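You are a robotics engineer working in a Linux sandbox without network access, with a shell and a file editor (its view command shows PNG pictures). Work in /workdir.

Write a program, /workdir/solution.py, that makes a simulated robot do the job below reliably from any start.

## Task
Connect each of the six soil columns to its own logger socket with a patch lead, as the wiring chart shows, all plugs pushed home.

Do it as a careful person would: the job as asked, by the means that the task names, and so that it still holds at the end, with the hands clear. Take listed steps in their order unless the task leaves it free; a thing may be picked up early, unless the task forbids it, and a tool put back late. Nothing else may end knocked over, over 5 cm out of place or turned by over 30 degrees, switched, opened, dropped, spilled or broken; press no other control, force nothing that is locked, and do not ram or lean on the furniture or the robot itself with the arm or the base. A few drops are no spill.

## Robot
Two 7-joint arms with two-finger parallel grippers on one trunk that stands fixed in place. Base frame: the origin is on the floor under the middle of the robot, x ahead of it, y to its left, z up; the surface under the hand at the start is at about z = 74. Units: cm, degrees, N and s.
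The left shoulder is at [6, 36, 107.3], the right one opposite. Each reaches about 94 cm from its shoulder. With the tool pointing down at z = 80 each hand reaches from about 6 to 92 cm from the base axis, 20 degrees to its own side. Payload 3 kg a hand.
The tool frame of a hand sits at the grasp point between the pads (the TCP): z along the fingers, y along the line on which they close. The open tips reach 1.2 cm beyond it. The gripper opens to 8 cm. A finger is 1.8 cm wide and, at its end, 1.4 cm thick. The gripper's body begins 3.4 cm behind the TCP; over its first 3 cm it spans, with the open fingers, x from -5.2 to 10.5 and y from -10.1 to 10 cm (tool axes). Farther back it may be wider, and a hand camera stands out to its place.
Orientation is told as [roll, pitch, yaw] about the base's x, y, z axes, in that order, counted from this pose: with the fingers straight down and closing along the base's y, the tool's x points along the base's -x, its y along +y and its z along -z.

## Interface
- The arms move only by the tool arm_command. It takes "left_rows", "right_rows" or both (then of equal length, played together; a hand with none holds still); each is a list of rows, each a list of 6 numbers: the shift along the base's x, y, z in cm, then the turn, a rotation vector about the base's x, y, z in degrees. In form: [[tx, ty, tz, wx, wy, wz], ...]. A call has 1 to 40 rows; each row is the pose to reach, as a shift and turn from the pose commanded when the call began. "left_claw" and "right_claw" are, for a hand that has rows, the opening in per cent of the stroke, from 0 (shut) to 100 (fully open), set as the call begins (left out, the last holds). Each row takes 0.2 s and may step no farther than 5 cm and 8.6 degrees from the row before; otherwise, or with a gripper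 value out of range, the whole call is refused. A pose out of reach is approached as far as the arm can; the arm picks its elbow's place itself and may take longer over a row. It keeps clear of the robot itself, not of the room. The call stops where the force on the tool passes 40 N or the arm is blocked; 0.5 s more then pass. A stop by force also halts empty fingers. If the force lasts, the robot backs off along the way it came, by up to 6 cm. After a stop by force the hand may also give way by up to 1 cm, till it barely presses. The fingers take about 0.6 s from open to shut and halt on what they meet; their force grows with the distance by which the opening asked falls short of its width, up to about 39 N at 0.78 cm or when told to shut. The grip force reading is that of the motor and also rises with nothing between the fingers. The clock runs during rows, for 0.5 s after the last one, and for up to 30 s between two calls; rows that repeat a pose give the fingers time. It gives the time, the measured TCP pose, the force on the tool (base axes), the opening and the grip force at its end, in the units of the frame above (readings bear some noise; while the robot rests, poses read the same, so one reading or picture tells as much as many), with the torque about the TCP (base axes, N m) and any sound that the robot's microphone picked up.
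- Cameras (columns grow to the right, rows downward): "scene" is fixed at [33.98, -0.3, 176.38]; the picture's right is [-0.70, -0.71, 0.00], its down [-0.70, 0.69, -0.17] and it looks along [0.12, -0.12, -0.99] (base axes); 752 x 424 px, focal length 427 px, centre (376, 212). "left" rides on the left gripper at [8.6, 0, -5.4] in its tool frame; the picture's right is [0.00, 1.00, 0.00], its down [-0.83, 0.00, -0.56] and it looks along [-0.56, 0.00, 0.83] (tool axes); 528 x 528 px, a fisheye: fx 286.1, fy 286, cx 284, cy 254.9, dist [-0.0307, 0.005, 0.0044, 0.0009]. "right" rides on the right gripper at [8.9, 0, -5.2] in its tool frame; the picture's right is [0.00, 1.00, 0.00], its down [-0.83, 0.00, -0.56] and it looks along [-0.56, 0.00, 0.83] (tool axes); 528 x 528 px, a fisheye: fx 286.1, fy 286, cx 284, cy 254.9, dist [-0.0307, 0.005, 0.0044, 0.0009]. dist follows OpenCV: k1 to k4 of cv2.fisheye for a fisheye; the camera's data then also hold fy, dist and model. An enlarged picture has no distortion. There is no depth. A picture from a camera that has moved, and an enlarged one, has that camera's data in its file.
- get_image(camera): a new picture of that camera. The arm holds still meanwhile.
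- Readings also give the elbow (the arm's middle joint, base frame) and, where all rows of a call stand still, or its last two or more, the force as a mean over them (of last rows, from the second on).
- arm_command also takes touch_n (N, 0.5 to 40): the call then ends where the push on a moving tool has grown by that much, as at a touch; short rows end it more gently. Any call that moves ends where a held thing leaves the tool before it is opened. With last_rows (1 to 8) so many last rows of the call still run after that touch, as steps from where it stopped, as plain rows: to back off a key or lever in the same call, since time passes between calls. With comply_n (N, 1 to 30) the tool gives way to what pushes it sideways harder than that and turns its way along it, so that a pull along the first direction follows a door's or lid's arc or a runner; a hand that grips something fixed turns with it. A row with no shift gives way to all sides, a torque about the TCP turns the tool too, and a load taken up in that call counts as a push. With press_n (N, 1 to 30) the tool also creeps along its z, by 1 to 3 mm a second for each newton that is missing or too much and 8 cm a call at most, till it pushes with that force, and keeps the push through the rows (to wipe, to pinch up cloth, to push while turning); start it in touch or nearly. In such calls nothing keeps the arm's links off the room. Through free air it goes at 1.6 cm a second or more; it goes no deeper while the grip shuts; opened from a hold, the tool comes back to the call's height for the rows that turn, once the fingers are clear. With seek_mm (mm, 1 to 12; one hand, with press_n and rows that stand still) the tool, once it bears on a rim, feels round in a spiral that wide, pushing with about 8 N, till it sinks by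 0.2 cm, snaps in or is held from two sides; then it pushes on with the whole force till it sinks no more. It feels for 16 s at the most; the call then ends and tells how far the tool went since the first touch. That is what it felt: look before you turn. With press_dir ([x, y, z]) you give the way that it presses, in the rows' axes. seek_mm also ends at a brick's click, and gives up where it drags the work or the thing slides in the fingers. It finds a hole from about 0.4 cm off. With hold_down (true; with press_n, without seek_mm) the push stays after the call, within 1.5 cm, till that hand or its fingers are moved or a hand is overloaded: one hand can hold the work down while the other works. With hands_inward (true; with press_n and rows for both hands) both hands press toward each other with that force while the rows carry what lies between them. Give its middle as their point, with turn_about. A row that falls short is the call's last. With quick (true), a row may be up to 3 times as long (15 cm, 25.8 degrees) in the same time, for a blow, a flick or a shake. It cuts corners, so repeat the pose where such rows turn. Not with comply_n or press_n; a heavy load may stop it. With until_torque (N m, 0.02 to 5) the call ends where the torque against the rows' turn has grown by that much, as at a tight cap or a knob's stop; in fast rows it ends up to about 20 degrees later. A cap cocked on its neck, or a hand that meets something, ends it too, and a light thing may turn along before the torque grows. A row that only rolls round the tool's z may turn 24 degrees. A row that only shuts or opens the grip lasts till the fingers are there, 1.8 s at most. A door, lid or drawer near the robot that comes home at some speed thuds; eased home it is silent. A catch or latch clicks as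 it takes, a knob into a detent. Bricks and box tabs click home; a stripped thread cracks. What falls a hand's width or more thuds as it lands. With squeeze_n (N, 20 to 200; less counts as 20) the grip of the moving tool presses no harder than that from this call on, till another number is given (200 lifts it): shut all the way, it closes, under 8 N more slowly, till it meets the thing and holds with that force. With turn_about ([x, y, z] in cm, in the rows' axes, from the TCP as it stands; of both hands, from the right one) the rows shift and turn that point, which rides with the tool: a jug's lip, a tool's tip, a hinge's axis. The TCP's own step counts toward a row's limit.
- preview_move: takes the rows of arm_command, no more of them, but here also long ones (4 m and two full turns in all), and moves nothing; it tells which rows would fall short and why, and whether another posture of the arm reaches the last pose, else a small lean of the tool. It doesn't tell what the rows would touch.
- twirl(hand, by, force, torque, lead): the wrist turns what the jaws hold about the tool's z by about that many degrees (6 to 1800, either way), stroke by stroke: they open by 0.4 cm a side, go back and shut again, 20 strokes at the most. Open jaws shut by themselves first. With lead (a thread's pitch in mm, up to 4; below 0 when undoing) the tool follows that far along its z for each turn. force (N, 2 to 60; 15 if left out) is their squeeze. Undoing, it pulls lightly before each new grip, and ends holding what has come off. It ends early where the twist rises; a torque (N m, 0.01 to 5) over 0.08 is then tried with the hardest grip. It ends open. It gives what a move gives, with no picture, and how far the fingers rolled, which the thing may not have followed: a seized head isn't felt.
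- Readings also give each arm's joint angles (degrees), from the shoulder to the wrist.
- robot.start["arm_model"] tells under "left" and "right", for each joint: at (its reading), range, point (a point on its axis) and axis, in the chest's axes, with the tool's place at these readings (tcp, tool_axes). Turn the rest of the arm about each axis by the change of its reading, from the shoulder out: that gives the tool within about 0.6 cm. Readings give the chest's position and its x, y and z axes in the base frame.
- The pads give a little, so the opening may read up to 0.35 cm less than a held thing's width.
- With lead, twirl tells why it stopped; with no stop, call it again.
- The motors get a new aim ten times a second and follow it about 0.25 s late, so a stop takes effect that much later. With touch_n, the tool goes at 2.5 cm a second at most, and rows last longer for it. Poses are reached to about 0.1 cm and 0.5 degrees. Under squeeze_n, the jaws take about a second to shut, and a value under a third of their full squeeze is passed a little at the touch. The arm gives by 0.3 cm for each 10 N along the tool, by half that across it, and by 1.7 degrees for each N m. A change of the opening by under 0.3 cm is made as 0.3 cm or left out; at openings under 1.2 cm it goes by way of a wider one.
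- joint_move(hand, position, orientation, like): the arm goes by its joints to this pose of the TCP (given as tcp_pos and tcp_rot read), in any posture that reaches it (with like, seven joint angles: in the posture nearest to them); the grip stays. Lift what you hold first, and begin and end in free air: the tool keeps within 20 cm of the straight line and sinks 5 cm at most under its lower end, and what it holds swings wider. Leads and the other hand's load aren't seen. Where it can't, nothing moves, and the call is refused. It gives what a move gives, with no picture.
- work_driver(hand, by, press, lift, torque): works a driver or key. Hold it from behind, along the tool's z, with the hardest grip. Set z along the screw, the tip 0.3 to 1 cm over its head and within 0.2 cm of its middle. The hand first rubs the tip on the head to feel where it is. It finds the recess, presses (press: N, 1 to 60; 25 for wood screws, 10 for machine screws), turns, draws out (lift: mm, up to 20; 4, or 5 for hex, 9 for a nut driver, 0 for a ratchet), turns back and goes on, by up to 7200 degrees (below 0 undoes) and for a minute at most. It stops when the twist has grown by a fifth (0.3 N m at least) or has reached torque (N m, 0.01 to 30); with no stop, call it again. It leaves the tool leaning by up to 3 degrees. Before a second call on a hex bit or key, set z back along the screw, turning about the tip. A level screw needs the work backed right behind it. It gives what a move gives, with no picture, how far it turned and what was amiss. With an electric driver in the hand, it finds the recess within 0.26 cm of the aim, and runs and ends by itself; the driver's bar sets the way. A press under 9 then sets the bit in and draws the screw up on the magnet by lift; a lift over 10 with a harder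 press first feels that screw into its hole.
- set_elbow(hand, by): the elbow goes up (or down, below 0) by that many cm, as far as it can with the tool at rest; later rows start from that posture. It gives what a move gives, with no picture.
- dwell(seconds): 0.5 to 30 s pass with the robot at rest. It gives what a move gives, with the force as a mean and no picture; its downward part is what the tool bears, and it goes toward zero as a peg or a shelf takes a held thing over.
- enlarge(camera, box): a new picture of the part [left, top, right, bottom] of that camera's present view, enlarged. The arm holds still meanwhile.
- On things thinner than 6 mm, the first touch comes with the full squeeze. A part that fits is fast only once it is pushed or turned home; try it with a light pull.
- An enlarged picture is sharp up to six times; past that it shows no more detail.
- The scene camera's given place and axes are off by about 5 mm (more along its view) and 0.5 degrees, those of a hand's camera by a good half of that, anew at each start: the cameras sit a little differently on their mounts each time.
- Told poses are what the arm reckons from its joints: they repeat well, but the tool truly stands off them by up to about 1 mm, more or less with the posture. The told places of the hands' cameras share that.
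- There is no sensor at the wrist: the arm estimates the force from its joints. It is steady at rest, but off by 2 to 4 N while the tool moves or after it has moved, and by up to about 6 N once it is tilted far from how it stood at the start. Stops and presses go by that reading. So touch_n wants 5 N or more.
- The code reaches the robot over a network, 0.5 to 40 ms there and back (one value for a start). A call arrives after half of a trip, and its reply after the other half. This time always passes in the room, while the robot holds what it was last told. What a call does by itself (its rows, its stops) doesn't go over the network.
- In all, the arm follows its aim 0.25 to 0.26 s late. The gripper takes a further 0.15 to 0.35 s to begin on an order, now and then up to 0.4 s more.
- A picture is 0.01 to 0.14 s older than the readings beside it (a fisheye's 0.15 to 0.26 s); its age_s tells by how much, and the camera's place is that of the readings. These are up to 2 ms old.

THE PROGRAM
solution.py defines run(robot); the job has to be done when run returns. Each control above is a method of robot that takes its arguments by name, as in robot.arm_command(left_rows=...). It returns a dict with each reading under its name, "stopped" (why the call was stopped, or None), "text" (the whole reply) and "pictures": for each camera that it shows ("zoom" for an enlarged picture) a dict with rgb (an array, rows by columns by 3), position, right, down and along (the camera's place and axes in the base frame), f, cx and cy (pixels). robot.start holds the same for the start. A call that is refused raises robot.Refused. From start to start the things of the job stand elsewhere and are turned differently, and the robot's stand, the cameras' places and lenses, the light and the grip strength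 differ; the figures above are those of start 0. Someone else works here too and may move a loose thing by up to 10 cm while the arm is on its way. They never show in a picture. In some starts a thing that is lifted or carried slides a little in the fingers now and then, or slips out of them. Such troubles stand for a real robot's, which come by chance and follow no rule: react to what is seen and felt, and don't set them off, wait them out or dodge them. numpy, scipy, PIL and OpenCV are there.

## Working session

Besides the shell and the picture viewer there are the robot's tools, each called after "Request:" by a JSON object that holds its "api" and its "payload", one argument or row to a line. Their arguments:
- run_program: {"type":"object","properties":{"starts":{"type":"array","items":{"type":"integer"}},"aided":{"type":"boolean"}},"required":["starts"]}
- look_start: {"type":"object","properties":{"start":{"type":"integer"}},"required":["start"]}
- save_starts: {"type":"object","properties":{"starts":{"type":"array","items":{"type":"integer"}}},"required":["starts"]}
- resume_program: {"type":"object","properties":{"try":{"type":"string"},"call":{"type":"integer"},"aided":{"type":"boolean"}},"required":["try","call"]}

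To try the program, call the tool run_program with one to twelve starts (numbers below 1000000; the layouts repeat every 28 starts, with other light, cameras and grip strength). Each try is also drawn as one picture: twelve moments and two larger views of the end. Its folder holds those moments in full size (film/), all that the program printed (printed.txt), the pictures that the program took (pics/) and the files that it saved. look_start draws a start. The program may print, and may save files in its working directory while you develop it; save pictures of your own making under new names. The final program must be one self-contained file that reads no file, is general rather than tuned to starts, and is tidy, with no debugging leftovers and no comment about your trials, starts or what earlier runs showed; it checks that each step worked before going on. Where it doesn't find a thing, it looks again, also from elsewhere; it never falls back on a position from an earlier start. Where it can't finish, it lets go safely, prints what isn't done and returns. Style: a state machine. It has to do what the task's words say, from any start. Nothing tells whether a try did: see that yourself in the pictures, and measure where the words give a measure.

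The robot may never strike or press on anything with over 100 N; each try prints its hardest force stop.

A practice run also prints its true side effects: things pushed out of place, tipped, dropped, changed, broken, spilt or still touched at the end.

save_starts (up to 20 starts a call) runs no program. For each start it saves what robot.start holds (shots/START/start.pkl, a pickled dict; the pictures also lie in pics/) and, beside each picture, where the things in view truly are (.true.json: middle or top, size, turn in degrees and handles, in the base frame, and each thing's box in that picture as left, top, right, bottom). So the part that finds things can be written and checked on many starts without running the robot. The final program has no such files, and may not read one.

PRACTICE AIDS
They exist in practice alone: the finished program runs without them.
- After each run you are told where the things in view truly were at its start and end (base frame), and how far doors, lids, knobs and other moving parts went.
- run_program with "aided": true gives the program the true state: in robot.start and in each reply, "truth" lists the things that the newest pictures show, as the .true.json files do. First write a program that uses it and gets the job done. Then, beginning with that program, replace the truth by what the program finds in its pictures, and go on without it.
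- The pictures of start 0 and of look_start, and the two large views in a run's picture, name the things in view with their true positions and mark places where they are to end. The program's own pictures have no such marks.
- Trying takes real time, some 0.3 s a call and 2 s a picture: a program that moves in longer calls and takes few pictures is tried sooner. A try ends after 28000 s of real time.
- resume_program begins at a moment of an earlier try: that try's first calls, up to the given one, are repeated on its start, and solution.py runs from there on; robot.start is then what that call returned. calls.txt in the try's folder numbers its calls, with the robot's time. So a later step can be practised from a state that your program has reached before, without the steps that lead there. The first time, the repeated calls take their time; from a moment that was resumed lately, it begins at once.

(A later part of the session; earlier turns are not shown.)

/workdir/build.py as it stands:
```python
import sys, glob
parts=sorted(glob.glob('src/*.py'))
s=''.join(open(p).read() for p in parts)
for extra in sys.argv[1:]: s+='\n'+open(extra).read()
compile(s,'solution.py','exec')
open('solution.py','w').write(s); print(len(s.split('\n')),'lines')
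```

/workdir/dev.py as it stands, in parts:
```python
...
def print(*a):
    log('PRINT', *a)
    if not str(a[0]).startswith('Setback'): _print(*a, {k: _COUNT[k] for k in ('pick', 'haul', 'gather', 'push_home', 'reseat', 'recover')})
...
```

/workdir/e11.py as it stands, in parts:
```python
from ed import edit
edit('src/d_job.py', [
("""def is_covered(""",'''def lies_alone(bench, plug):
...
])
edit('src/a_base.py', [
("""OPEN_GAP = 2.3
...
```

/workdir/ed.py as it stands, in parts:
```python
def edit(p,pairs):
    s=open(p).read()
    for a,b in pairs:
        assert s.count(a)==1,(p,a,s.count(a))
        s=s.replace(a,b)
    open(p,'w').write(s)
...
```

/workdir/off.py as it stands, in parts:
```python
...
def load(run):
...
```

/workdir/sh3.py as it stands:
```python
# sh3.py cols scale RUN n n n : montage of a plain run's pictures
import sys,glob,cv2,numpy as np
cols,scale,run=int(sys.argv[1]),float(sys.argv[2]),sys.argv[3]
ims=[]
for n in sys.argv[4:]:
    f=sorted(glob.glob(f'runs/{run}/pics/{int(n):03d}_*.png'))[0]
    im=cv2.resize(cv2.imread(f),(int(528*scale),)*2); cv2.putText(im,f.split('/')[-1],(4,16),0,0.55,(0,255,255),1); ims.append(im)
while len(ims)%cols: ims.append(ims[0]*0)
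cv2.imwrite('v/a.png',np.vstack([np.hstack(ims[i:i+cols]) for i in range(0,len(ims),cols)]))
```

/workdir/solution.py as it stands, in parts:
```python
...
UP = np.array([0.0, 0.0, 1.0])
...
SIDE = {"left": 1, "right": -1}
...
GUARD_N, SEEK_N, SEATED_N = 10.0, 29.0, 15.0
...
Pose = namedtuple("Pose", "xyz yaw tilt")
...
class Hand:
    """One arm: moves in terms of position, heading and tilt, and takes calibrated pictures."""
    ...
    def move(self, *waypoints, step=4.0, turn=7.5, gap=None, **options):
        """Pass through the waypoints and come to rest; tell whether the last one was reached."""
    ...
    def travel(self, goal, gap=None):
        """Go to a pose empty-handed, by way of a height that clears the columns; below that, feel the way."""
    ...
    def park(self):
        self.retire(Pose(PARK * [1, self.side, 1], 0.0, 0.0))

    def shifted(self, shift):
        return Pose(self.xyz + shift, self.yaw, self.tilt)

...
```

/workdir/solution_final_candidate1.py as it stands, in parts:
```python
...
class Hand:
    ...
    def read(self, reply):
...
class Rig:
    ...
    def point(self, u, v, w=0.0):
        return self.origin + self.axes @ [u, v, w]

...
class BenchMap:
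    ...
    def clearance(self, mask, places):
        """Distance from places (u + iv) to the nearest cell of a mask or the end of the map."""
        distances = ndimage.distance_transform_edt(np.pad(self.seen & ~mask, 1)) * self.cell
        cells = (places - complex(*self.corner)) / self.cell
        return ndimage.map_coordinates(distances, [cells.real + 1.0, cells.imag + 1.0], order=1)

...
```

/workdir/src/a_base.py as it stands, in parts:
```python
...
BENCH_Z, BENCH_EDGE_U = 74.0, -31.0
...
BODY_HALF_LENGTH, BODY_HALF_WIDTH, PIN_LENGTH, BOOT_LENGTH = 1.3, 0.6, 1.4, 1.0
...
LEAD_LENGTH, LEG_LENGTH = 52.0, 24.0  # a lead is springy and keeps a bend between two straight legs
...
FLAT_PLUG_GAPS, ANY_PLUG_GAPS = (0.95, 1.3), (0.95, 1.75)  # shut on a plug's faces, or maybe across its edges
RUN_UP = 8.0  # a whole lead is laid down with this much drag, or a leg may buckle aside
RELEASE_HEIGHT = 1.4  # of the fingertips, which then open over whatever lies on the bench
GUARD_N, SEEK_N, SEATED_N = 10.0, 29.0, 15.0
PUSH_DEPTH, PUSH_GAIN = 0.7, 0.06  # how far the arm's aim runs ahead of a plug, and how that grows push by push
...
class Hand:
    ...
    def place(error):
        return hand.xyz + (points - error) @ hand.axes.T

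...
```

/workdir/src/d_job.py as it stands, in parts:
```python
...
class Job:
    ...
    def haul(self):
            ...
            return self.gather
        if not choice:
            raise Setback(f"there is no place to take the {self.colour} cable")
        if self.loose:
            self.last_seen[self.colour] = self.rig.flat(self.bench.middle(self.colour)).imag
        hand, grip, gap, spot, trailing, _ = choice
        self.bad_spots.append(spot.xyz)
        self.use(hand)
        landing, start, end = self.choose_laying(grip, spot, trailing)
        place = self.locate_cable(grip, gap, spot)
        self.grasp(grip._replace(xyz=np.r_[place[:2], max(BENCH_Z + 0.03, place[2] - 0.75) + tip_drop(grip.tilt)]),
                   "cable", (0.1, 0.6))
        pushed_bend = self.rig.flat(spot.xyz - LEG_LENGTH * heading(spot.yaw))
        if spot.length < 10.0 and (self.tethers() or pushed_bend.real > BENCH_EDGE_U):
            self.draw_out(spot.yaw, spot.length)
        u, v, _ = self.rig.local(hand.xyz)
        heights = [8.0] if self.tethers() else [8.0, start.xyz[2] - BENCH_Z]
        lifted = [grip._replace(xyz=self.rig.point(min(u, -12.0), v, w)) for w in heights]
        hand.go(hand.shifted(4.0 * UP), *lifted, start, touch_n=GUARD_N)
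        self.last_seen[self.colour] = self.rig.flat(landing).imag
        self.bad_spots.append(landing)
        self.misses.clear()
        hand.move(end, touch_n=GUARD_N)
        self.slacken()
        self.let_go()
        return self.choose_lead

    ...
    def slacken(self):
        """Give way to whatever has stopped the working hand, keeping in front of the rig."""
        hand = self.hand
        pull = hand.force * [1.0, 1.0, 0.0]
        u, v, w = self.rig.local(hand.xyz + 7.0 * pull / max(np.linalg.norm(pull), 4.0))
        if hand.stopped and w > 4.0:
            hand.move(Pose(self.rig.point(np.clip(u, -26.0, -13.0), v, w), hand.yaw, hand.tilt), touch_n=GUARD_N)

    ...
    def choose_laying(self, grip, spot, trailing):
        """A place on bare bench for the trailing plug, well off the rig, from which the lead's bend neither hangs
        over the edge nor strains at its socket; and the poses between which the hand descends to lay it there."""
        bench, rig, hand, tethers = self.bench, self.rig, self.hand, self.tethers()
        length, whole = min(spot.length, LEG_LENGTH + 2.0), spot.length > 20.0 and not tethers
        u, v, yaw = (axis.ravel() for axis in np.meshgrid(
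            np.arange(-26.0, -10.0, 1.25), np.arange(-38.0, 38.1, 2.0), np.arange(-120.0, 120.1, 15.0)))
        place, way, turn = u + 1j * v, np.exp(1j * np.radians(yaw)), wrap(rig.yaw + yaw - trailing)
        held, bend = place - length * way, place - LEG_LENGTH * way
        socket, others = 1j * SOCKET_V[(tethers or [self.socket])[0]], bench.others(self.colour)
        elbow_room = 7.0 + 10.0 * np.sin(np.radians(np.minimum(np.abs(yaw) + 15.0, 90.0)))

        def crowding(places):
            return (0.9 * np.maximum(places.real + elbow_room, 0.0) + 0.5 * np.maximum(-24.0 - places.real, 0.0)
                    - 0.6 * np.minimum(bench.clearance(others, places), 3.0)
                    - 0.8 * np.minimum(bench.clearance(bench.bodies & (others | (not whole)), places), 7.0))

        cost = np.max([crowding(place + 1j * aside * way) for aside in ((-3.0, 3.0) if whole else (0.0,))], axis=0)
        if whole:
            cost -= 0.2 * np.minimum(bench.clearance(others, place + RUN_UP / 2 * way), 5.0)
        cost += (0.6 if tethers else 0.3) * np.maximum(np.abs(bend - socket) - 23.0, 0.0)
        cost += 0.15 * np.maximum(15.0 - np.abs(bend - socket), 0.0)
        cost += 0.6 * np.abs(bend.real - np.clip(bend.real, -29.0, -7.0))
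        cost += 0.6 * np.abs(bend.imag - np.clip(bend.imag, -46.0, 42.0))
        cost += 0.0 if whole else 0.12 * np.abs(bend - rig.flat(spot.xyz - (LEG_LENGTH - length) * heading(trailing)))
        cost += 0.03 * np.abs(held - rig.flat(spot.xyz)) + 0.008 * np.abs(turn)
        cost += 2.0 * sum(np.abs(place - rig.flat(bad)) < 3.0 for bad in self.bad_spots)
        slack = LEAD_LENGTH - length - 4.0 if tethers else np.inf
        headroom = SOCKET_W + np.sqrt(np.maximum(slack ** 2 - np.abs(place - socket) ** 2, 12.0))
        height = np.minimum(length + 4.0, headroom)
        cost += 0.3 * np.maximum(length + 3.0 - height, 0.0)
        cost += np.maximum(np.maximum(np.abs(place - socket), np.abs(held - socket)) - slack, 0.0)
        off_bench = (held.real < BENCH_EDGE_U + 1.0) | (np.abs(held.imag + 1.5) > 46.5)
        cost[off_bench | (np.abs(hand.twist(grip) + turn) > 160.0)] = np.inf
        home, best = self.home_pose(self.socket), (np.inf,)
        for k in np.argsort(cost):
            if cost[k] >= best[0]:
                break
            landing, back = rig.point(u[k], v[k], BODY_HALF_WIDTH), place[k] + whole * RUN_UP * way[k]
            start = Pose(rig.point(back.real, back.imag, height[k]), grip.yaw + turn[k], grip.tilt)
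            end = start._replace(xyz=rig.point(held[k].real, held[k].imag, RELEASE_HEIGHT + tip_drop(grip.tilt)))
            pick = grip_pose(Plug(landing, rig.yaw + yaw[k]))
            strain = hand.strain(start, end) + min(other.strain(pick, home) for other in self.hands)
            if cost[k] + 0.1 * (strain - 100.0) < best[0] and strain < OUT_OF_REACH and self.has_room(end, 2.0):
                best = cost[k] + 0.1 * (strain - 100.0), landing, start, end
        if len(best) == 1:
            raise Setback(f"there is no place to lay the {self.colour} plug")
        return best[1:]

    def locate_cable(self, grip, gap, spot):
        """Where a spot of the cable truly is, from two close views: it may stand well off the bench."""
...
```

View /workdir/v/a.png

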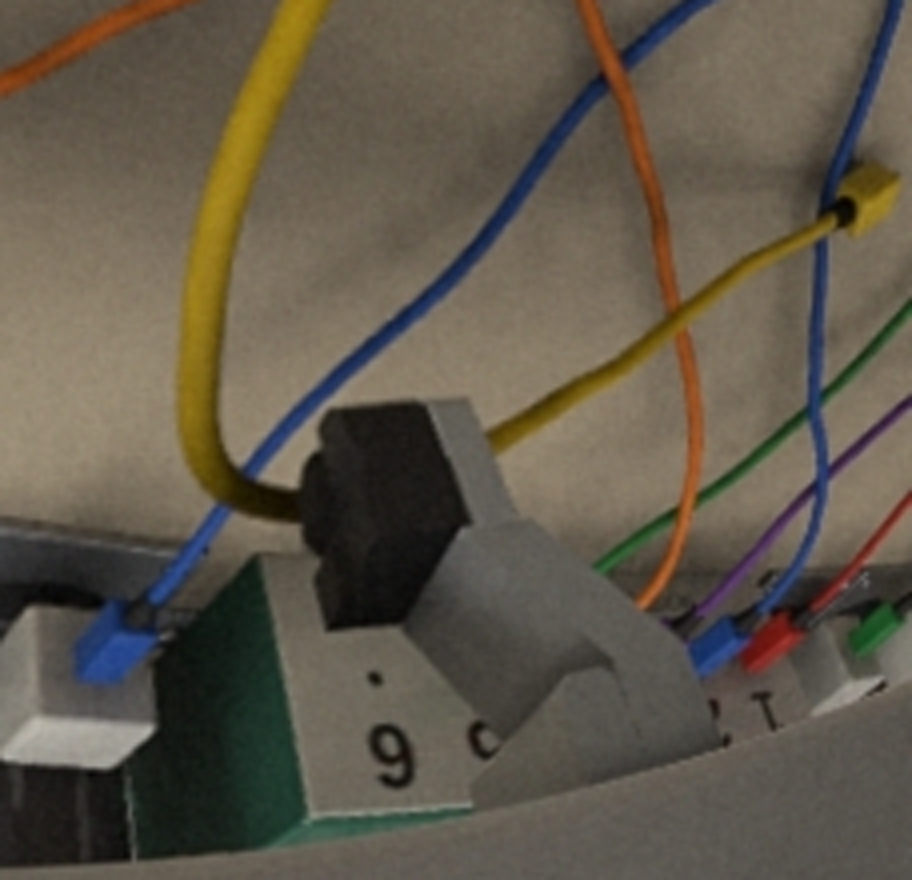

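View /workdir/runs/032_start153/pics/000_scene.png

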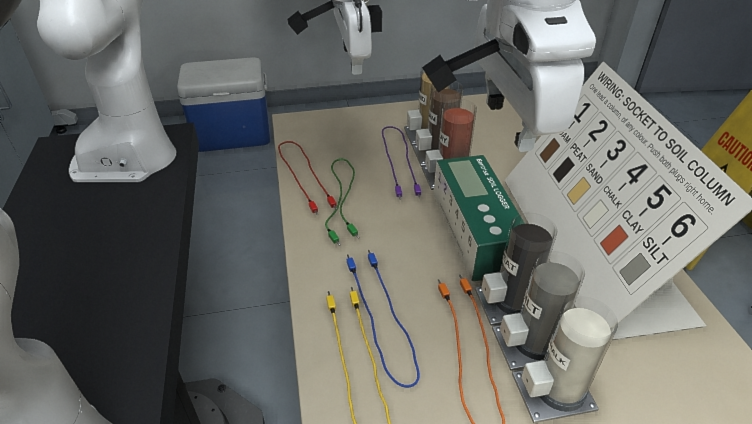

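```bash
cd /workdir && for c in "029_start163 472" "029_start146 214" "028_start130 296" "027_start119 274" "027_start117 171" "027_start118 217" "027_start118 329"; do set -- $c; echo "## $c"; awk -v n=$2 '/choose_laying/{cl=$0} /== haul/{h=$0} /^#[0-9]+ t[0-9]+ . haul n/{a=b;b=$0} $0 ~ "^#"n" " {print h; print cl; print substr(a,1,110); print substr(b,1,110); exit}' runs/$1/log.txt; done; sed -n 333,337p runs/032_start153/calls.txt; sed -n 462,468p runs/029_start163/calls.txt
```

```text
## 029_start163 472
== haul red socket 7 plug None
   choose_laying ([53.56, 3.87, 74.6], ([49.56, -3.06, 102.5], -12.30, 0.00), ([65.8, 25.1, 76.58], -12.30, 0.00))
#461 t1324 l haul n18 {'touch_n': 10.0}  -> [ 49.51  -3.02 102.48] y-12.3 t-0.0 F [-0.3 -0.5  0.5] gap 0.26   
#462 t1342 l haul n13 {'touch_n': 10.0}  -> [65.84 25.05 76.55] y-12.3 t-0.1 F [-0.2 -0.9  0.5] gap 0.26    
## 029_start146 214
== haul purple socket 8 plug None
   choose_laying ([55.94, -7.08, 74.6], ([55.94, -15.08, 98.3], -82.92, 0.00), ([55.94, 13.22, 76.58], -82.92, 0.00))
#208 t551 l haul n19 {'touch_n': 10.0}  -> [ 55.85 -15.06  98.24] y-83.3 t-0.3 F [ 1.1 -0.5 -0.2] gap 0.25    
#209 t566 l haul n11 {'touch_n': 10.0}  -> [55.98 13.14 76.66] y-82.8 t-0.3 F [-0.4 -1.5  1.1] gap 0.25    
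## 028_start130 296
== haul purple socket 6 plug None
   choose_laying ([52.28, 20.95, 74.6], ([50.22, 13.22, 98.9], -78.23, 0.00), ([57.66, 41.14, 76.58], -78.23, 0.00))
#290 t798 l haul n18 {'touch_n': 10.0}  -> [50.27 13.19 98.8 ] y-78.0 t-0.0 F [0.2 1.4 0.4] gap 0.24  ['head p
#291 t813 l haul n12 {'touch_n': 10.0}  -> [57.57 41.18 76.62] y-78.5 t-0.0 F [1.  0.  0.2] gap 0.24  ['head p
## 027_start119 274
== haul purple socket 8 plug None
   choose_laying ([52.48, 11.12, 74.6], ([48.44, 4.21, 98.3], -19.29, 0.00), ([62.72, 28.65, 76.58], -19.29, 0.00))
#268 t724 l haul n16 {'touch_n': 10.0}  -> [48.4   4.26 98.25] y-19.2 t-0.1 F [ 0.9  0.1 -0.9] gap 0.27    
#269 t739 l haul n11 {'touch_n': 10.0}  -> [62.72 28.64 76.52] y-19.7 t-0.1 F [-0.1  0.6  0.1] gap 0.27    
## 027_start117 171
== haul red socket 7 plug ([-22.1, 8.21, 0.6], -69.00, 0.79)
   choose_laying ([53.39, 6.1, 74.6], ([49.37, -0.82, 104.0], -67.05, 0.00), ([66.45, 28.58, 76.58], -67.05, 0.00))
#165 t477 l haul n16 {'touch_n': 10.0}  -> [ 49.32  -0.79 103.91] y-66.7 t0.1 F [-2.   3.4 -2.4] gap 0.23    
#166 t495 l haul n13 {'touch_n': 10.0}  -> [66.51 28.55 76.66] y-67.3 t0.2 F [-0.2  0.1  0. ] gap 0.23    
## 027_start118 217
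== haul purple socket 8 plug None
   choose_laying ([56.22, 31.01, 74.6], ([56.26, 39.01, 98.3], 96.33, 0.00), ([56.12, 10.71, 76.58], 96.33, 0.00))
#211 t564 l haul n5 {'touch_n': 10.0}  -> [56.33 38.95 98.26] y96.8 t0.1 F [ 0.9 -1.8  0.7] gap 0.23    
#212 t579 l haul n11 {'touch_n': 10.0}  -> [56.04 10.72 76.56] y96.3 t0.1 F [-0.9 -2.1  1.2] gap 0.23    
## 027_start118 329
== haul green socket 7 plug ([-18.1, 8.41, 0.6], -87.00, 0.85)
   choose_laying ([56.1, 7.01, 74.6], ([53.99, -0.7, 104.0], -18.58, 0.00), ([62.96, 32.09, 76.58], -18.58, 0.00))
#323 t890 l haul n18 {'touch_n': 10.0}  -> [ 54.02  -0.67 103.86] y-18.9 t-0.0 F [ 0.9 -1.6  0.5] gap 0.27    
#324 t908 l haul n13 {'touch_n': 10.0}  -> [62.97 32.13 76.58] y-18.5 t-0.0 F [-0.4 -1.6  1.5] gap 0.27    
333 906.1 s arm_command
334 908.2 s arm_command
335 937.2 s arm_command
336 955.6 s arm_command
337 958.3 s arm_command
462 1341.8 s arm_command
463 1344.5 s arm_command
464 1349.2 s arm_command
465 1349.2 s get_image
466 1352.0 s arm_command
467 1352.0 s get_image
468 1354.6 s arm_command
```

```bash
cd /workdir && cat > x3.py <<'E'
# x3.py : laying experiment, resumed with the hand at the top of a laying
import subprocess
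subprocess.run(['python3','build.py'])
open('solution.py','a').write('''
CASES = {(42.6, 3.7): ("right", "yellow", (51.7, -29.0), 66.9), (49.5, -3.0): ("left", "red", (65.8, 25.1), 76.9),
         (49.3, -0.8): ("left", "red", (66.45, 28.58), 76.9)}
def run(robot):
    hands = {n: Hand(robot, n) for n in SIDE}
    print({n: (h.xyz, h.yaw, h.gap) for n, h in hands.items()})
    hand = min(hands.values(), key=lambda h: h.gap)
    other = max(hands.values(), key=lambda h: h.gap)
    name, colour, end, face = CASES[min(CASES, key=lambda k: np.linalg.norm(hand.xyz[:2] - k))]
    start = hand.pose
    end = start._replace(xyz=np.r_[end, 76.58])
    way = (end.xyz - start.xyz) * [1, 1, 0]; L = np.linalg.norm(way); way /= L
    H = start.xyz[2] - 76.58
    def at(x, drop): return start._replace(xyz=start.xyz + x * way - drop * UP)
    def show(tag, h):
        r = robot.get_image(camera=h.name)
        t = [x for x in r.get("truth", []) if colour in str(x.get("name", x)) and "plug" in str(x.get("name", x))]
        print(tag, [(np.round(np.array(x["middle"]) - [face, 0, 74], 1).tolist()) for x in t], flush=True)
    paths = {"old": [], "arc": [at(0.58 * L, 0.36 * H)], "arc2": [at(0.05 * L, 0.1 * H), at(0.35 * L, 0.2 * H), at(0.7 * L, 0.5 * H)]}
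    for key in ("old", "arc", "old", "arc2", "old", "arc"):
        hand.move(start, touch_n=GUARD_N)
        show("top", hand)
        way_points = paths[key]
        hand.move(*way_points, end, touch_n=GUARD_N)
        other.travel(Pose(np.array([face - 14.0, start.xyz[1] + 2.0 * other.side, 102.0]), 0.0, -15.0))
        show(key, other)
        other.park()
        hand.move(hand.shifted(10 * UP), hand.shifted(H * UP - 8 * way), touch_n=GUARD_N)
''')
E
python3 x3.py; ls shots | head -3; python3 -c "
import json,glob
f=glob.glob('/workdir/shots/*/pics/*right.true.json')[0]; print(json.dumps(json.load(open(f)))[:700])"
```

```text
1526 lines
0
1
10
{"time_s": 0.0, "things": [{"name": "red patch lead", "centre": [47.2, 3.3, 74.3], "corners": [[49.0, -9.0, 74.6], [48.5, 14.1, 74.2], [45.7, 13.9, 74.2], [45.1, -9.0, 74.6]], "top_z": 74.6, "box": [439, 140, 542, 193]}, {"name": "red jack plug", "centre": [45.0, -11.3, 74.6], "size": [1.2, 1.2, 5.0], "yaw": 79.0, "tilt": 90, "foot_top_z": [74.0, 75.2], "box": [418, 136, 449, 149]}, {"name": "red jack plug", "centre": [49.0, -11.3, 74.6], "size": [1.2, 1.2, 5.0], "yaw": 119.0, "tilt": 90, "foot_top_z": [74.0, 75.2], "box": [414, 161, 444, 175]}, {"name": "yellow patch lead", "centre": [41.1, -38.0, 74.0], "corners": [[47.3, -27.2, 74.6], [43.6, -25.8, 74.6], [36.1, -47.7, 73.3], [39.0, -48.9
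```

Request:
{"api": "resume_program", "payload": {
  "try": "032_start153",
  "call": 335,
  "aided": true
}}

```text
start 153: the program crashed; ended at 938 s after 2 calls; force stops 0; side effects: wj yellow lead is still touched; picture: runs/033_start153/film.png
truly, at the start (base frame, cm): red patch lead middle [40.7, 25.0, 74.3]; red jack plug middle [42.0, 10.4, 74.6], turned 94.0 degrees; red jack plug middle [45.9, 11.3, 74.6], turned 137.0 degrees; yellow patch lead middle [44.9, -29.2, 74.3]; yellow jack plug middle [42.3, -14.7, 74.6], turned 117.0 degrees; yellow jack plug middle [46.3, -14.5, 74.6], turned 62.0 degrees; green patch lead middle [48.4, 15.3, 74.3]; green jack plug middle [44.9, 0.9, 74.6], turned 54.0 degrees; green jack plug middle [48.7, 2.1, 74.6], turned -166.0 degrees; blue patch lead middle [50.5, -20.9, 74.3]; blue jack plug middle [47.0, -6.6, 74.6], turned 87.0 degrees; blue jack plug middle [51.0, -6.1, 74.6], turned 99.0 degrees; purple patch lead middle [63.1, 26.5, 74.3]; purple jack plug middle [60.0, 12.0, 74.6], turned 117.0 degrees; purple jack plug middle [64.0, 11.7, 74.6], turned 61.0 degrees; orange patch lead middle [62.3, -30.0, 74.3]
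truly, at the end (base frame, cm): red patch lead middle [53.1, 16.0, 76.2]; red jack plug middle [65.9, 24.5, 78.5], turned 138.0 degrees; red jack plug middle [65.9, 7.2, 78.5], turned -75.0 degrees; yellow patch lead middle [43.0, 3.3, 91.8]; yellow jack plug middle [40.3, 0.3, 76.4], turned -73.0 degrees; yellow jack plug middle [46.6, 4.8, 78.2], turned -72.0 degrees; green patch lead middle [53.5, 5.6, 75.9]; green jack plug middle [65.9, -7.6, 78.5], turned -131.0 degrees; green jack plug middle [65.9, 16.0, 78.5], turned 117.0 degrees; blue patch lead middle [52.7, -8.2, 76.0]; blue jack plug middle [65.9, 3.5, 78.5], turned -57.0 degrees; blue jack plug middle [65.9, -20.0, 78.5], turned 24.0 degrees; purple patch lead middle [54.3, 16.4, 76.1]; purple jack plug middle [65.9, -0.2, 78.5], turned -96.0 degrees; purple jack plug middle [65.9, 33.0, 78.5], turned 139.0 degrees; orange patch lead middle [54.3, -20.1, 76.2]
{'left': (array([ 39.97,  49.97, 107.98]), -0.09999999999999432, 2.31), 'right': (array([ 42.64,   3.7 , 103.94]), 16.69999999999999, 0.28)}
Traceback (most recent call last):
  File "solution.py", line 1547, in run
    show("top", hand)
    ~~~~^^^^^^^^^^^^^
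  File "solution.py", line 1543, in show
    print(tag, [(np.round(np.array(x["middle"]) - [face, 0, 74], 1).tolist()) for x in t], flush=True)
                                   ~^^^^^^^^^^
KeyError: 'middle'
```

```bash
cd /workdir && sed -i 's/x\["middle"\]/x["centre"]/' x3.py && python3 x3.py
```

```text
1526 lines
```

Request:
{"api": "resume_program", "payload": {
  "try": "032_start153",
  "call": 335,
  "aided": true
}}

```text
start 153: the program ran to its end; ended at 1227 s after 42 calls; force stops 0; side effects: wj yellow lead is still touched; picture: runs/034_start153/film.png
truly, at the start (base frame, cm): red patch lead middle [40.7, 25.0, 74.3]; red jack plug middle [42.0, 10.4, 74.6], turned 94.0 degrees; red jack plug middle [45.9, 11.3, 74.6], turned 137.0 degrees; yellow patch lead middle [44.9, -29.2, 74.3]; yellow jack plug middle [42.3, -14.7, 74.6], turned 117.0 degrees; yellow jack plug middle [46.3, -14.5, 74.6], turned 62.0 degrees; green patch lead middle [48.4, 15.3, 74.3]; green jack plug middle [44.9, 0.9, 74.6], turned 54.0 degrees; green jack plug middle [48.7, 2.1, 74.6], turned -166.0 degrees; blue patch lead middle [50.5, -20.9, 74.3]; blue jack plug middle [47.0, -6.6, 74.6], turned 87.0 degrees; blue jack plug middle [51.0, -6.1, 74.6], turned 99.0 degrees; purple patch lead middle [63.1, 26.5, 74.3]; purple jack plug middle [60.0, 12.0, 74.6], turned 117.0 degrees; purple jack plug middle [64.0, 11.7, 74.6], turned 61.0 degrees; orange patch lead middle [62.3, -30.0, 74.3]
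truly, at the end (base frame, cm): red patch lead middle [53.1, 16.0, 76.2]; red jack plug middle [65.9, 24.5, 78.5], turned 144.0 degrees; red jack plug middle [65.9, 7.2, 78.5], turned -89.0 degrees; yellow patch lead middle [49.8, -21.2, 91.8]; yellow jack plug middle [45.8, -19.8, 76.5], turned -75.0 degrees; yellow jack plug middle [54.5, -21.9, 78.2], turned -74.0 degrees; green patch lead middle [53.4, 5.7, 75.9]; green jack plug middle [65.9, -7.6, 78.5], turned 159.0 degrees; green jack plug middle [65.9, 16.0, 78.5], turned 113.0 degrees; blue patch lead middle [52.8, -8.6, 76.0]; blue jack plug middle [65.9, 3.5, 78.5], turned -62.0 degrees; blue jack plug middle [65.9, -20.0, 78.5], turned 27.0 degrees; purple patch lead middle [54.3, 16.4, 76.1]; purple jack plug middle [65.9, -0.2, 78.5], turned -99.0 degrees; purple jack plug middle [65.9, 33.0, 78.5], turned 138.0 degrees; orange patch lead middle [54.3, -20.2, 76.2]
{'left': (array([ 39.97,  49.97, 107.98]), -0.09999999999999432, 2.31), 'right': (array([ 42.64,   3.7 , 103.94]), 16.69999999999999, 0.28)}
top [[-26.6, 0.3, 2.4], [-20.3, 4.9, 4.2]]
old [[-34.8, -17.6, -7.5], [-16.5, -3.9, 0.8]]
top [[-26.1, 1.4, 2.4], [-20.8, 3.5, 4.1]]
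arc [[-24.4, -4.2, 0.6], [-16.5, -3.9, 0.8]]
top [[-25.9, 0.6, 2.4], [-19.9, 3.9, 4.2]]
old [[-24.0, -4.2, 0.6], [-16.5, -4.0, 0.8]]
top [[-26.0, 0.8, 2.4], [-20.1, 3.6, 4.2]]
arc2 [[-24.5, -4.3, 0.6], [-16.5, -3.9, 0.8]]
top [[-26.1, 1.4, 2.4], [-20.2, 3.8, 4.1]]
old [[-34.8, -17.6, -7.5], [-16.5, -3.9, 0.8]]
top [[-26.0, 1.0, 2.4], [-20.8, 3.7, 4.1]]
arc [[-24.5, -4.3, 0.6], [-16.5, -3.9, 0.8]]
```

```bash
cd /workdir && python3 - <<'E'
s=open('x3.py').read()
s=s.replace('''for key in ("old", "arc", "old", "arc2", "old", "arc"):
        hand.move(start, touch_n=GUARD_N)
        show("top", hand)
        way_points = paths[key]''','''for key, dz in (("arc", 0), ("old", 0), ("arc2", 0), ("old", -1), ("arc", -1), ("arc2", -1), ("old", -2.5), ("arc", -2.5), ("arc2", -2.5), ("old", 1.5), ("arc", 1.5), ("arc2", 1.5)):
        hand.move(start, touch_n=GUARD_N)
        hand.move(at(0, -dz), touch_n=GUARD_N)
        way_points = [p._replace(xyz=p.xyz + dz * UP) for p in paths[key]]
        key = key + " " + str(dz)''')
open('x3.py','w').write(s)
E
python3 x3.py
```

```text
1526 lines
```

Request:
{"api": "resume_program", "payload": {
  "try": "032_start153",
  "call": 335,
  "aided": true
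}}

```text
start 153: the program ran to its end; ended at 1544 s after 84 calls; force stops 0; side effects: wj yellow lead is still touched; picture: runs/035_start153/film.png
truly, at the start (base frame, cm): red patch lead middle [40.7, 25.0, 74.3]; red jack plug middle [42.0, 10.4, 74.6], turned 94.0 degrees; red jack plug middle [45.9, 11.3, 74.6], turned 137.0 degrees; yellow patch lead middle [44.9, -29.2, 74.3]; yellow jack plug middle [42.3, -14.7, 74.6], turned 117.0 degrees; yellow jack plug middle [46.3, -14.5, 74.6], turned 62.0 degrees; green patch lead middle [48.4, 15.3, 74.3]; green jack plug middle [44.9, 0.9, 74.6], turned 54.0 degrees; green jack plug middle [48.7, 2.1, 74.6], turned -166.0 degrees; blue patch lead middle [50.5, -20.9, 74.3]; blue jack plug middle [47.0, -6.6, 74.6], turned 87.0 degrees; blue jack plug middle [51.0, -6.1, 74.6], turned 99.0 degrees; purple patch lead middle [63.1, 26.5, 74.3]; purple jack plug middle [60.0, 12.0, 74.6], turned 117.0 degrees; purple jack plug middle [64.0, 11.7, 74.6], turned 61.0 degrees; orange patch lead middle [62.3, -30.0, 74.3]
truly, at the end (base frame, cm): red patch lead middle [53.1, 16.0, 76.2]; red jack plug middle [65.9, 24.5, 78.5], turned 145.0 degrees; red jack plug middle [65.9, 7.2, 78.5], turned -94.0 degrees; yellow patch lead middle [50.0, -21.6, 92.0]; yellow jack plug middle [46.5, -21.1, 76.5], turned -73.0 degrees; yellow jack plug middle [55.2, -23.1, 78.4], turned -75.0 degrees; green patch lead middle [53.5, 5.6, 75.9]; green jack plug middle [65.9, -7.6, 78.5], turned 128.0 degrees; green jack plug middle [65.9, 16.0, 78.5], turned 110.0 degrees; blue patch lead middle [52.8, -8.6, 76.0]; blue jack plug middle [65.9, 3.5, 78.5], turned -60.0 degrees; blue jack plug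 middle [65.9, -20.0, 78.5], turned 29.0 degrees; purple patch lead middle [54.3, 16.4, 76.1]; purple jack plug middle [65.9, -0.2, 78.5], turned -101.0 degrees; purple jack plug middle [65.9, 33.0, 78.5], turned 136.0 degrees; orange patch lead middle [54.3, -20.2, 76.2]
{'left': (array([ 39.97,  49.97, 107.98]), -0.09999999999999432, 2.31), 'right': (array([ 42.64,   3.7 , 103.94]), 16.69999999999999, 0.28)}
arc 0 [[-25.6, -4.7, 0.6], [-16.5, -3.9, 0.8]]
old 0 [[-24.9, -4.5, 0.6], [-16.5, -3.9, 0.8]]
arc2 0 [[-24.2, -4.3, 0.6], [-16.4, -3.9, 0.8]]
old -1 [[-23.5, -4.0, 0.6], [-16.5, -3.9, 0.8]]
arc -1 [[-24.2, -4.3, 0.6], [-16.5, -3.9, 0.8]]
arc2 -1 [[-24.4, -4.3, 0.6], [-17.1, -4.1, 0.8]]
old -2.5 [[-25.2, -4.5, 0.6], [-17.1, -4.0, 0.7]]
arc -2.5 [[-24.4, -4.3, 0.6], [-17.1, -4.0, 0.7]]
arc2 -2.5 [[-23.4, -4.0, 0.6], [-17.2, -3.9, 0.7]]
old 1.5 [[-24.8, -4.3, 0.6], [-16.7, -3.8, 0.8]]
arc 1.5 [[-25.2, -4.5, 0.6], [-17.5, -4.1, 1.0]]
arc2 1.5 [[-24.7, -4.4, 0.6], [-17.1, -4.0, 0.7]]
```

Request:
{"api": "resume_program", "payload": {
  "try": "029_start163",
  "call": 461,
  "aided": true
}}

```text
start 163: the program ran to its end; ended at 1913 s after 84 calls; force stops 0; side effects: wj red lead is still touched; picture: runs/036_start163/film.png
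truly, at the start (base frame, cm): red patch lead middle [60.8, 9.1, 74.4]; red jack plug middle [50.5, -1.4, 74.6], turned 22.0 degrees; red jack plug middle [53.7, -3.8, 74.6], turned 37.0 degrees; yellow patch lead middle [51.2, -39.2, 74.3]; yellow jack plug middle [51.4, -24.4, 74.6], turned 107.0 degrees; yellow jack plug middle [55.3, -25.0, 74.6], turned 51.0 degrees; green patch lead middle [58.1, 10.1, 74.4]; green jack plug middle [58.7, -4.6, 74.6], turned -78.0 degrees; green jack plug middle [62.6, -3.9, 74.6], turned 136.0 degrees; blue patch lead middle [59.5, -25.8, 74.3]; blue jack plug middle [56.1, -11.5, 74.6], turned 86.0 degrees; blue jack plug middle [60.1, -11.1, 74.6], turned 99.0 degrees; purple patch lead middle [76.2, 16.7, 77.3]; purple jack plug middle [69.4, 5.6, 74.6], turned -106.0 degrees; purple jack plug middle [72.7, 3.4, 74.6], turned -123.0 degrees; orange patch lead middle [71.9, -38.3, 74.3]
truly, at the end (base frame, cm): red patch lead middle [59.0, 17.3, 90.8]; red jack plug middle [56.9, 17.6, 77.0], turned -103.0 degrees; red jack plug middle [56.0, 12.9, 76.4], turned -92.0 degrees; yellow patch lead middle [61.9, -30.0, 76.1]; yellow jack plug middle [75.9, -21.3, 78.5], turned 97.0 degrees; yellow jack plug middle [75.9, -38.5, 78.5], turned -50.0 degrees; green patch lead middle [64.3, 6.4, 76.2]; green jack plug middle [75.9, -10.1, 78.5], turned -100.0 degrees; green jack plug middle [75.9, 23.0, 78.5], turned -167.0 degrees; blue patch lead middle [62.8, -18.4, 75.8]; blue jack plug middle [75.9, -6.5, 78.5], turned -54.0 degrees; blue jack plug middle [75.9, -30.0, 78.5], turned -37.0 degrees; purple patch lead middle [63.0, -5.4, 77.9]; purple jack plug middle [75.8, 6.0, 78.5], turned -98.0 degrees; purple jack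 plug middle [75.9, -17.5, 78.5], turned -138.0 degrees; orange patch lead middle [64.3, -30.5, 76.2]
{'left': (array([ 49.54,  -3.03, 102.49]), -12.300000000000011, 0.26), 'right': (array([ 39.97, -50.02, 108.  ]), -0.09999999999999432, 2.31)}
arc 0 [[-27.4, 5.7, 0.6], [-24.5, 4.3, 0.6]]
old 0 [[-33.7, 13.5, -1.4], [-23.3, 3.3, 0.6]]
arc2 0 [[-27.8, 5.9, 0.6], [-23.5, 3.1, 0.6]]
old -1 [[-33.7, 13.6, -1.4], [-23.2, 3.3, 0.6]]
arc -1 [[-27.3, 5.8, 0.6], [-23.9, 3.9, 0.6]]
arc2 -1 [[-33.5, 12.8, -1.0], [-33.8, 14.7, -0.6]]
old -2.5 [[-34.2, 15.6, -2.1], [-33.8, 14.4, -0.7]]
arc -2.5 [[-27.1, 5.7, 0.6], [-33.7, 14.7, -0.8]]
arc2 -2.5 [[-26.2, 5.1, 0.6], [-33.7, 14.6, -0.9]]
old 1.5 [[-26.1, 4.9, 0.6], [-27.5, 5.3, 0.6]]
arc 1.5 [[-28.0, 6.2, 0.6], [-26.0, 4.2, 0.6]]
arc2 1.5 [[-27.2, 5.7, 0.6], [-25.7, 3.9, 0.6]]
```

```bash
cd /workdir && rm -rf src_run032 && cp -r src src_run032 && cat > e12.py <<'E'
from ed import edit
edit('src/a_base.py',[('''RUN_UP = 8.0  # a whole lead is laid down with this much drag, or a leg may buckle aside
''','''RUN_UP = 8.0  # a whole lead is laid down with this much drag, or a leg may buckle aside
ARCHED_DESCENT = ((0.05, 0.1), (0.58, 0.41), (1.0, 1.0))  # shares of the way along and down; keeps the legs taut
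''')])
edit('src/d_job.py',[
('''        landing, start, end = self.choose_laying(grip, spot, trailing)
''','''        landing, start, descent = self.choose_laying(grip, spot, trailing)
'''),
('''        hand.move(end, touch_n=GUARD_N)
        self.slacken()
''','''        hand.move(*descent, touch_n=GUARD_N)
        self.slacken()
'''),
('''        over the edge nor strains at its socket; and the poses between which the hand descends to lay it there."""''',
 '''        over the edge nor strains at its socket; the pose from which the hand lays it there, and its way down."""'''),
('''        held, bend = place - length * way, place - LEG_LENGTH * way
''','''        held, bend, back = place - length * way, place - LEG_LENGTH * way, place + whole * RUN_UP * way
'''),
('''            cost -= 0.2 * np.minimum(bench.clearance(others, place + RUN_UP / 2 * way), 5.0)
''','''            cost -= 0.2 * np.minimum(bench.clearance(others, (place + back) / 2.0), 5.0)
            cost += 1.5 * np.maximum(BENCH_EDGE_U + 7.5 - back.real, 0.0)
'''),
('''        height = np.minimum(length + 4.0, headroom)
''','''        height = np.minimum(length + (6.0 if whole else 4.0), headroom)
'''),
('''            landing, back = rig.point(u[k], v[k], BODY_HALF_WIDTH), place[k] + whole * RUN_UP * way[k]
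            start = Pose(rig.point(back.real, back.imag, height[k]), grip.yaw + turn[k], grip.tilt)
''','''            landing = rig.point(u[k], v[k], BODY_HALF_WIDTH)
            start = Pose(rig.point(back[k].real, back[k].imag, height[k]), grip.yaw + turn[k], grip.tilt)
'''),
('''        return best[1:]

    def locate_cable''','''        _, landing, start, end = best
        return landing, start, [start._replace(xyz=start.xyz + (end.xyz - start.xyz) * [along, along, down])
                                for along, down in (ARCHED_DESCENT if whole else ARCHED_DESCENT[-1:])]

    def locate_cable'''),
])
E
python3 e12.py && python3 - <<'E'
s=open('/workdir/x3.py').read()
a=s.index('    for key, dz in'); b=s.index('        hand.move(*way_points')
s=s[:a]+'''    base = start
    for key, dz, dx in (("B", 2, 0), ("B", 2, 3), ("C", 2, 3), ("B", 1, 3), ("C", 1, 3), ("B", 0, 3), ("C", 0, 3), ("B", 3.5, 3), ("B", 2, 1.5), ("B", 2, 0)):
        start = base._replace(xyz=base.xyz + [dx * (base.xyz[0] - face < -25), 0, dz])
        hand.move(hand.shifted((start.xyz[2] - hand.xyz[2]) * UP), start, touch_n=GUARD_N)
        way_points = [start._replace(xyz=start.xyz + (end.xyz - start.xyz) * [a, a, d]) for a, d in ARCHED_DESCENT[:-1]] if key == "B" else []
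        key = f"{key} {dz} {dx}"
'''+s[b:]
open('/workdir/x3.py','w').write(s)
E
python3 x3.py
```

```text
1530 lines
```

Request:
{"api": "resume_program", "payload": {
  "try": "029_start163",
  "call": 461,
  "aided": true
}}

```text
start 163: the program ran to its end; ended at 1802 s after 60 calls; force stops 0; side effects: wj red lead is still touched; picture: runs/037_start163/film.png
truly, at the start (base frame, cm): red patch lead middle [60.8, 9.1, 74.4]; red jack plug middle [50.5, -1.4, 74.6], turned 22.0 degrees; red jack plug middle [53.7, -3.8, 74.6], turned 37.0 degrees; yellow patch lead middle [51.2, -39.2, 74.3]; yellow jack plug middle [51.4, -24.4, 74.6], turned 107.0 degrees; yellow jack plug middle [55.3, -25.0, 74.6], turned 51.0 degrees; green patch lead middle [58.1, 10.1, 74.4]; green jack plug middle [58.7, -4.6, 74.6], turned -78.0 degrees; green jack plug middle [62.6, -3.9, 74.6], turned 136.0 degrees; blue patch lead middle [59.5, -25.8, 74.3]; blue jack plug middle [56.1, -11.5, 74.6], turned 86.0 degrees; blue jack plug middle [60.1, -11.1, 74.6], turned 99.0 degrees; purple patch lead middle [76.2, 16.7, 77.3]; purple jack plug middle [69.4, 5.6, 74.6], turned -106.0 degrees; purple jack plug middle [72.7, 3.4, 74.6], turned -123.0 degrees; orange patch lead middle [71.9, -38.3, 74.3]
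truly, at the end (base frame, cm): red patch lead middle [60.6, 16.8, 90.8]; red jack plug middle [56.8, 17.1, 77.1], turned -103.0 degrees; red jack plug middle [59.8, 12.2, 76.4], turned -95.0 degrees; yellow patch lead middle [61.9, -30.0, 76.1]; yellow jack plug middle [75.9, -21.3, 78.5], turned 97.0 degrees; yellow jack plug middle [75.9, -38.5, 78.5], turned -50.0 degrees; green patch lead middle [64.3, 6.5, 76.1]; green jack plug middle [75.9, -10.1, 78.5], turned -99.0 degrees; green jack plug middle [75.9, 23.0, 78.5], turned -168.0 degrees; blue patch lead middle [62.8, -18.4, 75.8]; blue jack plug middle [75.9, -6.5, 78.5], turned -52.0 degrees; blue jack plug middle [75.9, -30.0, 78.5], turned -37.0 degrees; purple patch lead middle [63.0, -5.5, 77.9]; purple jack plug middle [75.8, 6.0, 78.5], turned -96.0 degrees; purple jack plug middle [75.9, -17.5, 78.5], turned -114.0 degrees; orange patch lead middle [64.3, -30.5, 76.2]
{'left': (array([ 49.54,  -3.03, 102.49]), -12.300000000000011, 0.26), 'right': (array([ 39.97, -50.02, 108.  ]), -0.09999999999999432, 2.31)}
B 2 0 [[-34.0, 14.3, -1.8], [-23.6, 3.6, 0.6]]
B 2 3 [[-26.1, 4.9, 0.6], [-20.6, 1.4, 0.6]]
C 2 3 [[-26.5, 5.2, 0.6], [-20.6, 1.4, 0.6]]
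B 1 3 [[-25.9, 4.8, 0.6], [-21.7, 2.0, 0.6]]
C 1 3 [[-26.3, 5.0, 0.6], [-21.0, 1.5, 0.6]]
B 0 3 [[-26.3, 5.0, 0.6], [-22.0, 2.1, 0.6]]
C 0 3 [[-26.5, 5.2, 0.6], [-21.9, 2.1, 0.6]]
B 3.5 3 [[-25.5, 4.6, 0.6], [-20.2, 1.2, 0.6]]
B 2 1.5 [[-26.7, 5.2, 0.6], [-23.2, 3.0, 0.6]]
B 2 0 [[-27.4, 5.8, 0.6], [-22.1, 2.2, 0.6]]
```

Request:
{"api": "resume_program", "payload": {
  "try": "032_start153",
  "call": 335,
  "aided": true
}}

```text
start 153: the program ran to its end; ended at 1437 s after 60 calls; force stops 0; side effects: wj yellow lead is still touched; picture: runs/038_start153/film.png
truly, at the start (base frame, cm): red patch lead middle [40.7, 25.0, 74.3]; red jack plug middle [42.0, 10.4, 74.6], turned 94.0 degrees; red jack plug middle [45.9, 11.3, 74.6], turned 137.0 degrees; yellow patch lead middle [44.9, -29.2, 74.3]; yellow jack plug middle [42.3, -14.7, 74.6], turned 117.0 degrees; yellow jack plug middle [46.3, -14.5, 74.6], turned 62.0 degrees; green patch lead middle [48.4, 15.3, 74.3]; green jack plug middle [44.9, 0.9, 74.6], turned 54.0 degrees; green jack plug middle [48.7, 2.1, 74.6], turned -166.0 degrees; blue patch lead middle [50.5, -20.9, 74.3]; blue jack plug middle [47.0, -6.6, 74.6], turned 87.0 degrees; blue jack plug middle [51.0, -6.1, 74.6], turned 99.0 degrees; purple patch lead middle [63.1, 26.5, 74.3]; purple jack plug middle [60.0, 12.0, 74.6], turned 117.0 degrees; purple jack plug middle [64.0, 11.7, 74.6], turned 61.0 degrees; orange patch lead middle [62.3, -30.0, 74.3]
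truly, at the end (base frame, cm): red patch lead middle [53.1, 16.0, 76.2]; red jack plug middle [65.9, 24.5, 78.5], turned 145.0 degrees; red jack plug middle [65.9, 7.2, 78.5], turned -93.0 degrees; yellow patch lead middle [50.3, -21.3, 91.9]; yellow jack plug middle [46.5, -20.7, 76.5], turned -73.0 degrees; yellow jack plug middle [56.9, -21.6, 78.5], turned -75.0 degrees; green patch lead middle [53.5, 5.6, 75.9]; green jack plug middle [65.9, -7.6, 78.5], turned 157.0 degrees; green jack plug middle [65.9, 16.0, 78.5], turned 112.0 degrees; blue patch lead middle [52.8, -8.7, 76.1]; blue jack plug middle [65.9, 3.5, 78.5], turned -37.0 degrees; blue jack plug middle [65.9, -20.0, 78.5], turned 39.0 degrees; purple patch lead middle [54.3, 16.4, 76.1]; purple jack plug middle [65.9, -0.2, 78.5], turned -101.0 degrees; purple jack plug middle [65.9, 33.0, 78.5], turned 136.0 degrees; orange patch lead middle [54.3, -20.1, 76.2]
{'left': (array([ 39.97,  49.97, 107.98]), -0.09999999999999432, 2.31), 'right': (array([ 42.64,   3.7 , 103.94]), 16.69999999999999, 0.28)}
B 2 0 [[-24.6, -4.3, 0.6], [-16.3, -3.9, 0.8]]
B 2 3 [[-24.5, -4.2, 0.6], [-16.5, -3.9, 0.8]]
C 2 3 [[-24.4, -4.2, 0.6], [-15.2, -3.8, 0.8]]
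B 1 3 [[-24.5, -4.2, 0.6], [-16.6, -3.8, 0.8]]
C 1 3 [[-24.6, -4.2, 0.6], [-16.5, -3.9, 0.8]]
B 0 3 [[-24.2, -4.3, 0.6], [-17.1, -4.1, 0.7]]
C 0 3 [[-23.2, -4.0, 0.6], [-17.1, -4.0, 0.7]]
B 3.5 3 [[-24.6, -4.3, 0.6], [-16.6, -3.8, 0.8]]
B 2 1.5 [[-24.6, -4.4, 0.6], [-18.0, -4.1, 0.7]]
B 2 0 [[-24.5, -4.3, 0.6], [-16.6, -3.8, 0.8]]
```

```bash
cd /workdir; ls runs/032_start151/pics | grep png | awk -F_ '$1>330' | tr '\n' ' '
```

```text
331_right.png 333_zoom.png 337_left.png 340_zoom.png 346_left.png 350_zoom.png 357_left.png 359_zoom.png 361_left.png 364_zoom.png 371_left.png 374_zoom.png 381_left.png 385_zoom.png 389_left.png 392_zoom.png 395_zoom.png 405_left.png 407_left.png 410_zoom.png 417_left.png 420_zoom.png 427_left.png 429_zoom.png 431_left.png 435_zoom.png 441_left.png 444_zoom.png 451_left.png 453_zoom.png 455_left.png 458_zoom.png 462_zoom.png 472_left.png 475_left.png 478_zoom.png 484_left.png 487_zoom.png 494_left.png 496_zoom.png 498_left.png 502_zoom.png 508_left.png 511_zoom.png 518_left.png 520_zoom.png 522_left.png 529_zoom.png 532_zoom.png 541_right.png 543_right.png 547_zoom.png 554_right.png 558_zoom.png 565_right.png 567_zoom.png 569_zoom.png 571_zoom.png 573_zoom.png 575_zoom.png 577_zoom.png 579_zoom.png 581_zoom.png 585_zoom.png 587_zoom.png 589_zoom.png 591_zoom.png 593_zoom.png 594_left.png 
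```

```bash
cd /workdir && python3 build.py && ls runs/032_start151/pics | grep png | awk -F_ '$1>150 && $1<331' | tr '\n' ' '
```

```text
1530 lines
151_zoom.png 157_right.png 159_right.png 162_right.png 165_left.png 170_zoom.png 173_zoom.png 185_right.png 193_right.png 201_right.png 203_right.png 207_zoom.png 210_right.png 212_right.png 216_zoom.png 219_right.png 222_left.png 227_zoom.png 230_zoom.png 241_right.png 249_right.png 251_right.png 254_zoom.png 259_zoom.png 263_zoom.png 266_right.png 268_right.png 272_zoom.png 276_zoom.png 280_zoom.png 284_right.png 286_right.png 289_zoom.png 295_right.png 299_zoom.png 306_right.png 308_zoom.png 310_right.png 313_zoom.png 320_right.png 323_zoom.png 
```

```bash
cd /workdir && python3 sh3.py 5 0.62 032_start151 159 162 165 170 173 185 203 207 210 212 216 219 222 227 230 251 254 259 268 272
```

```text
(no output)
```

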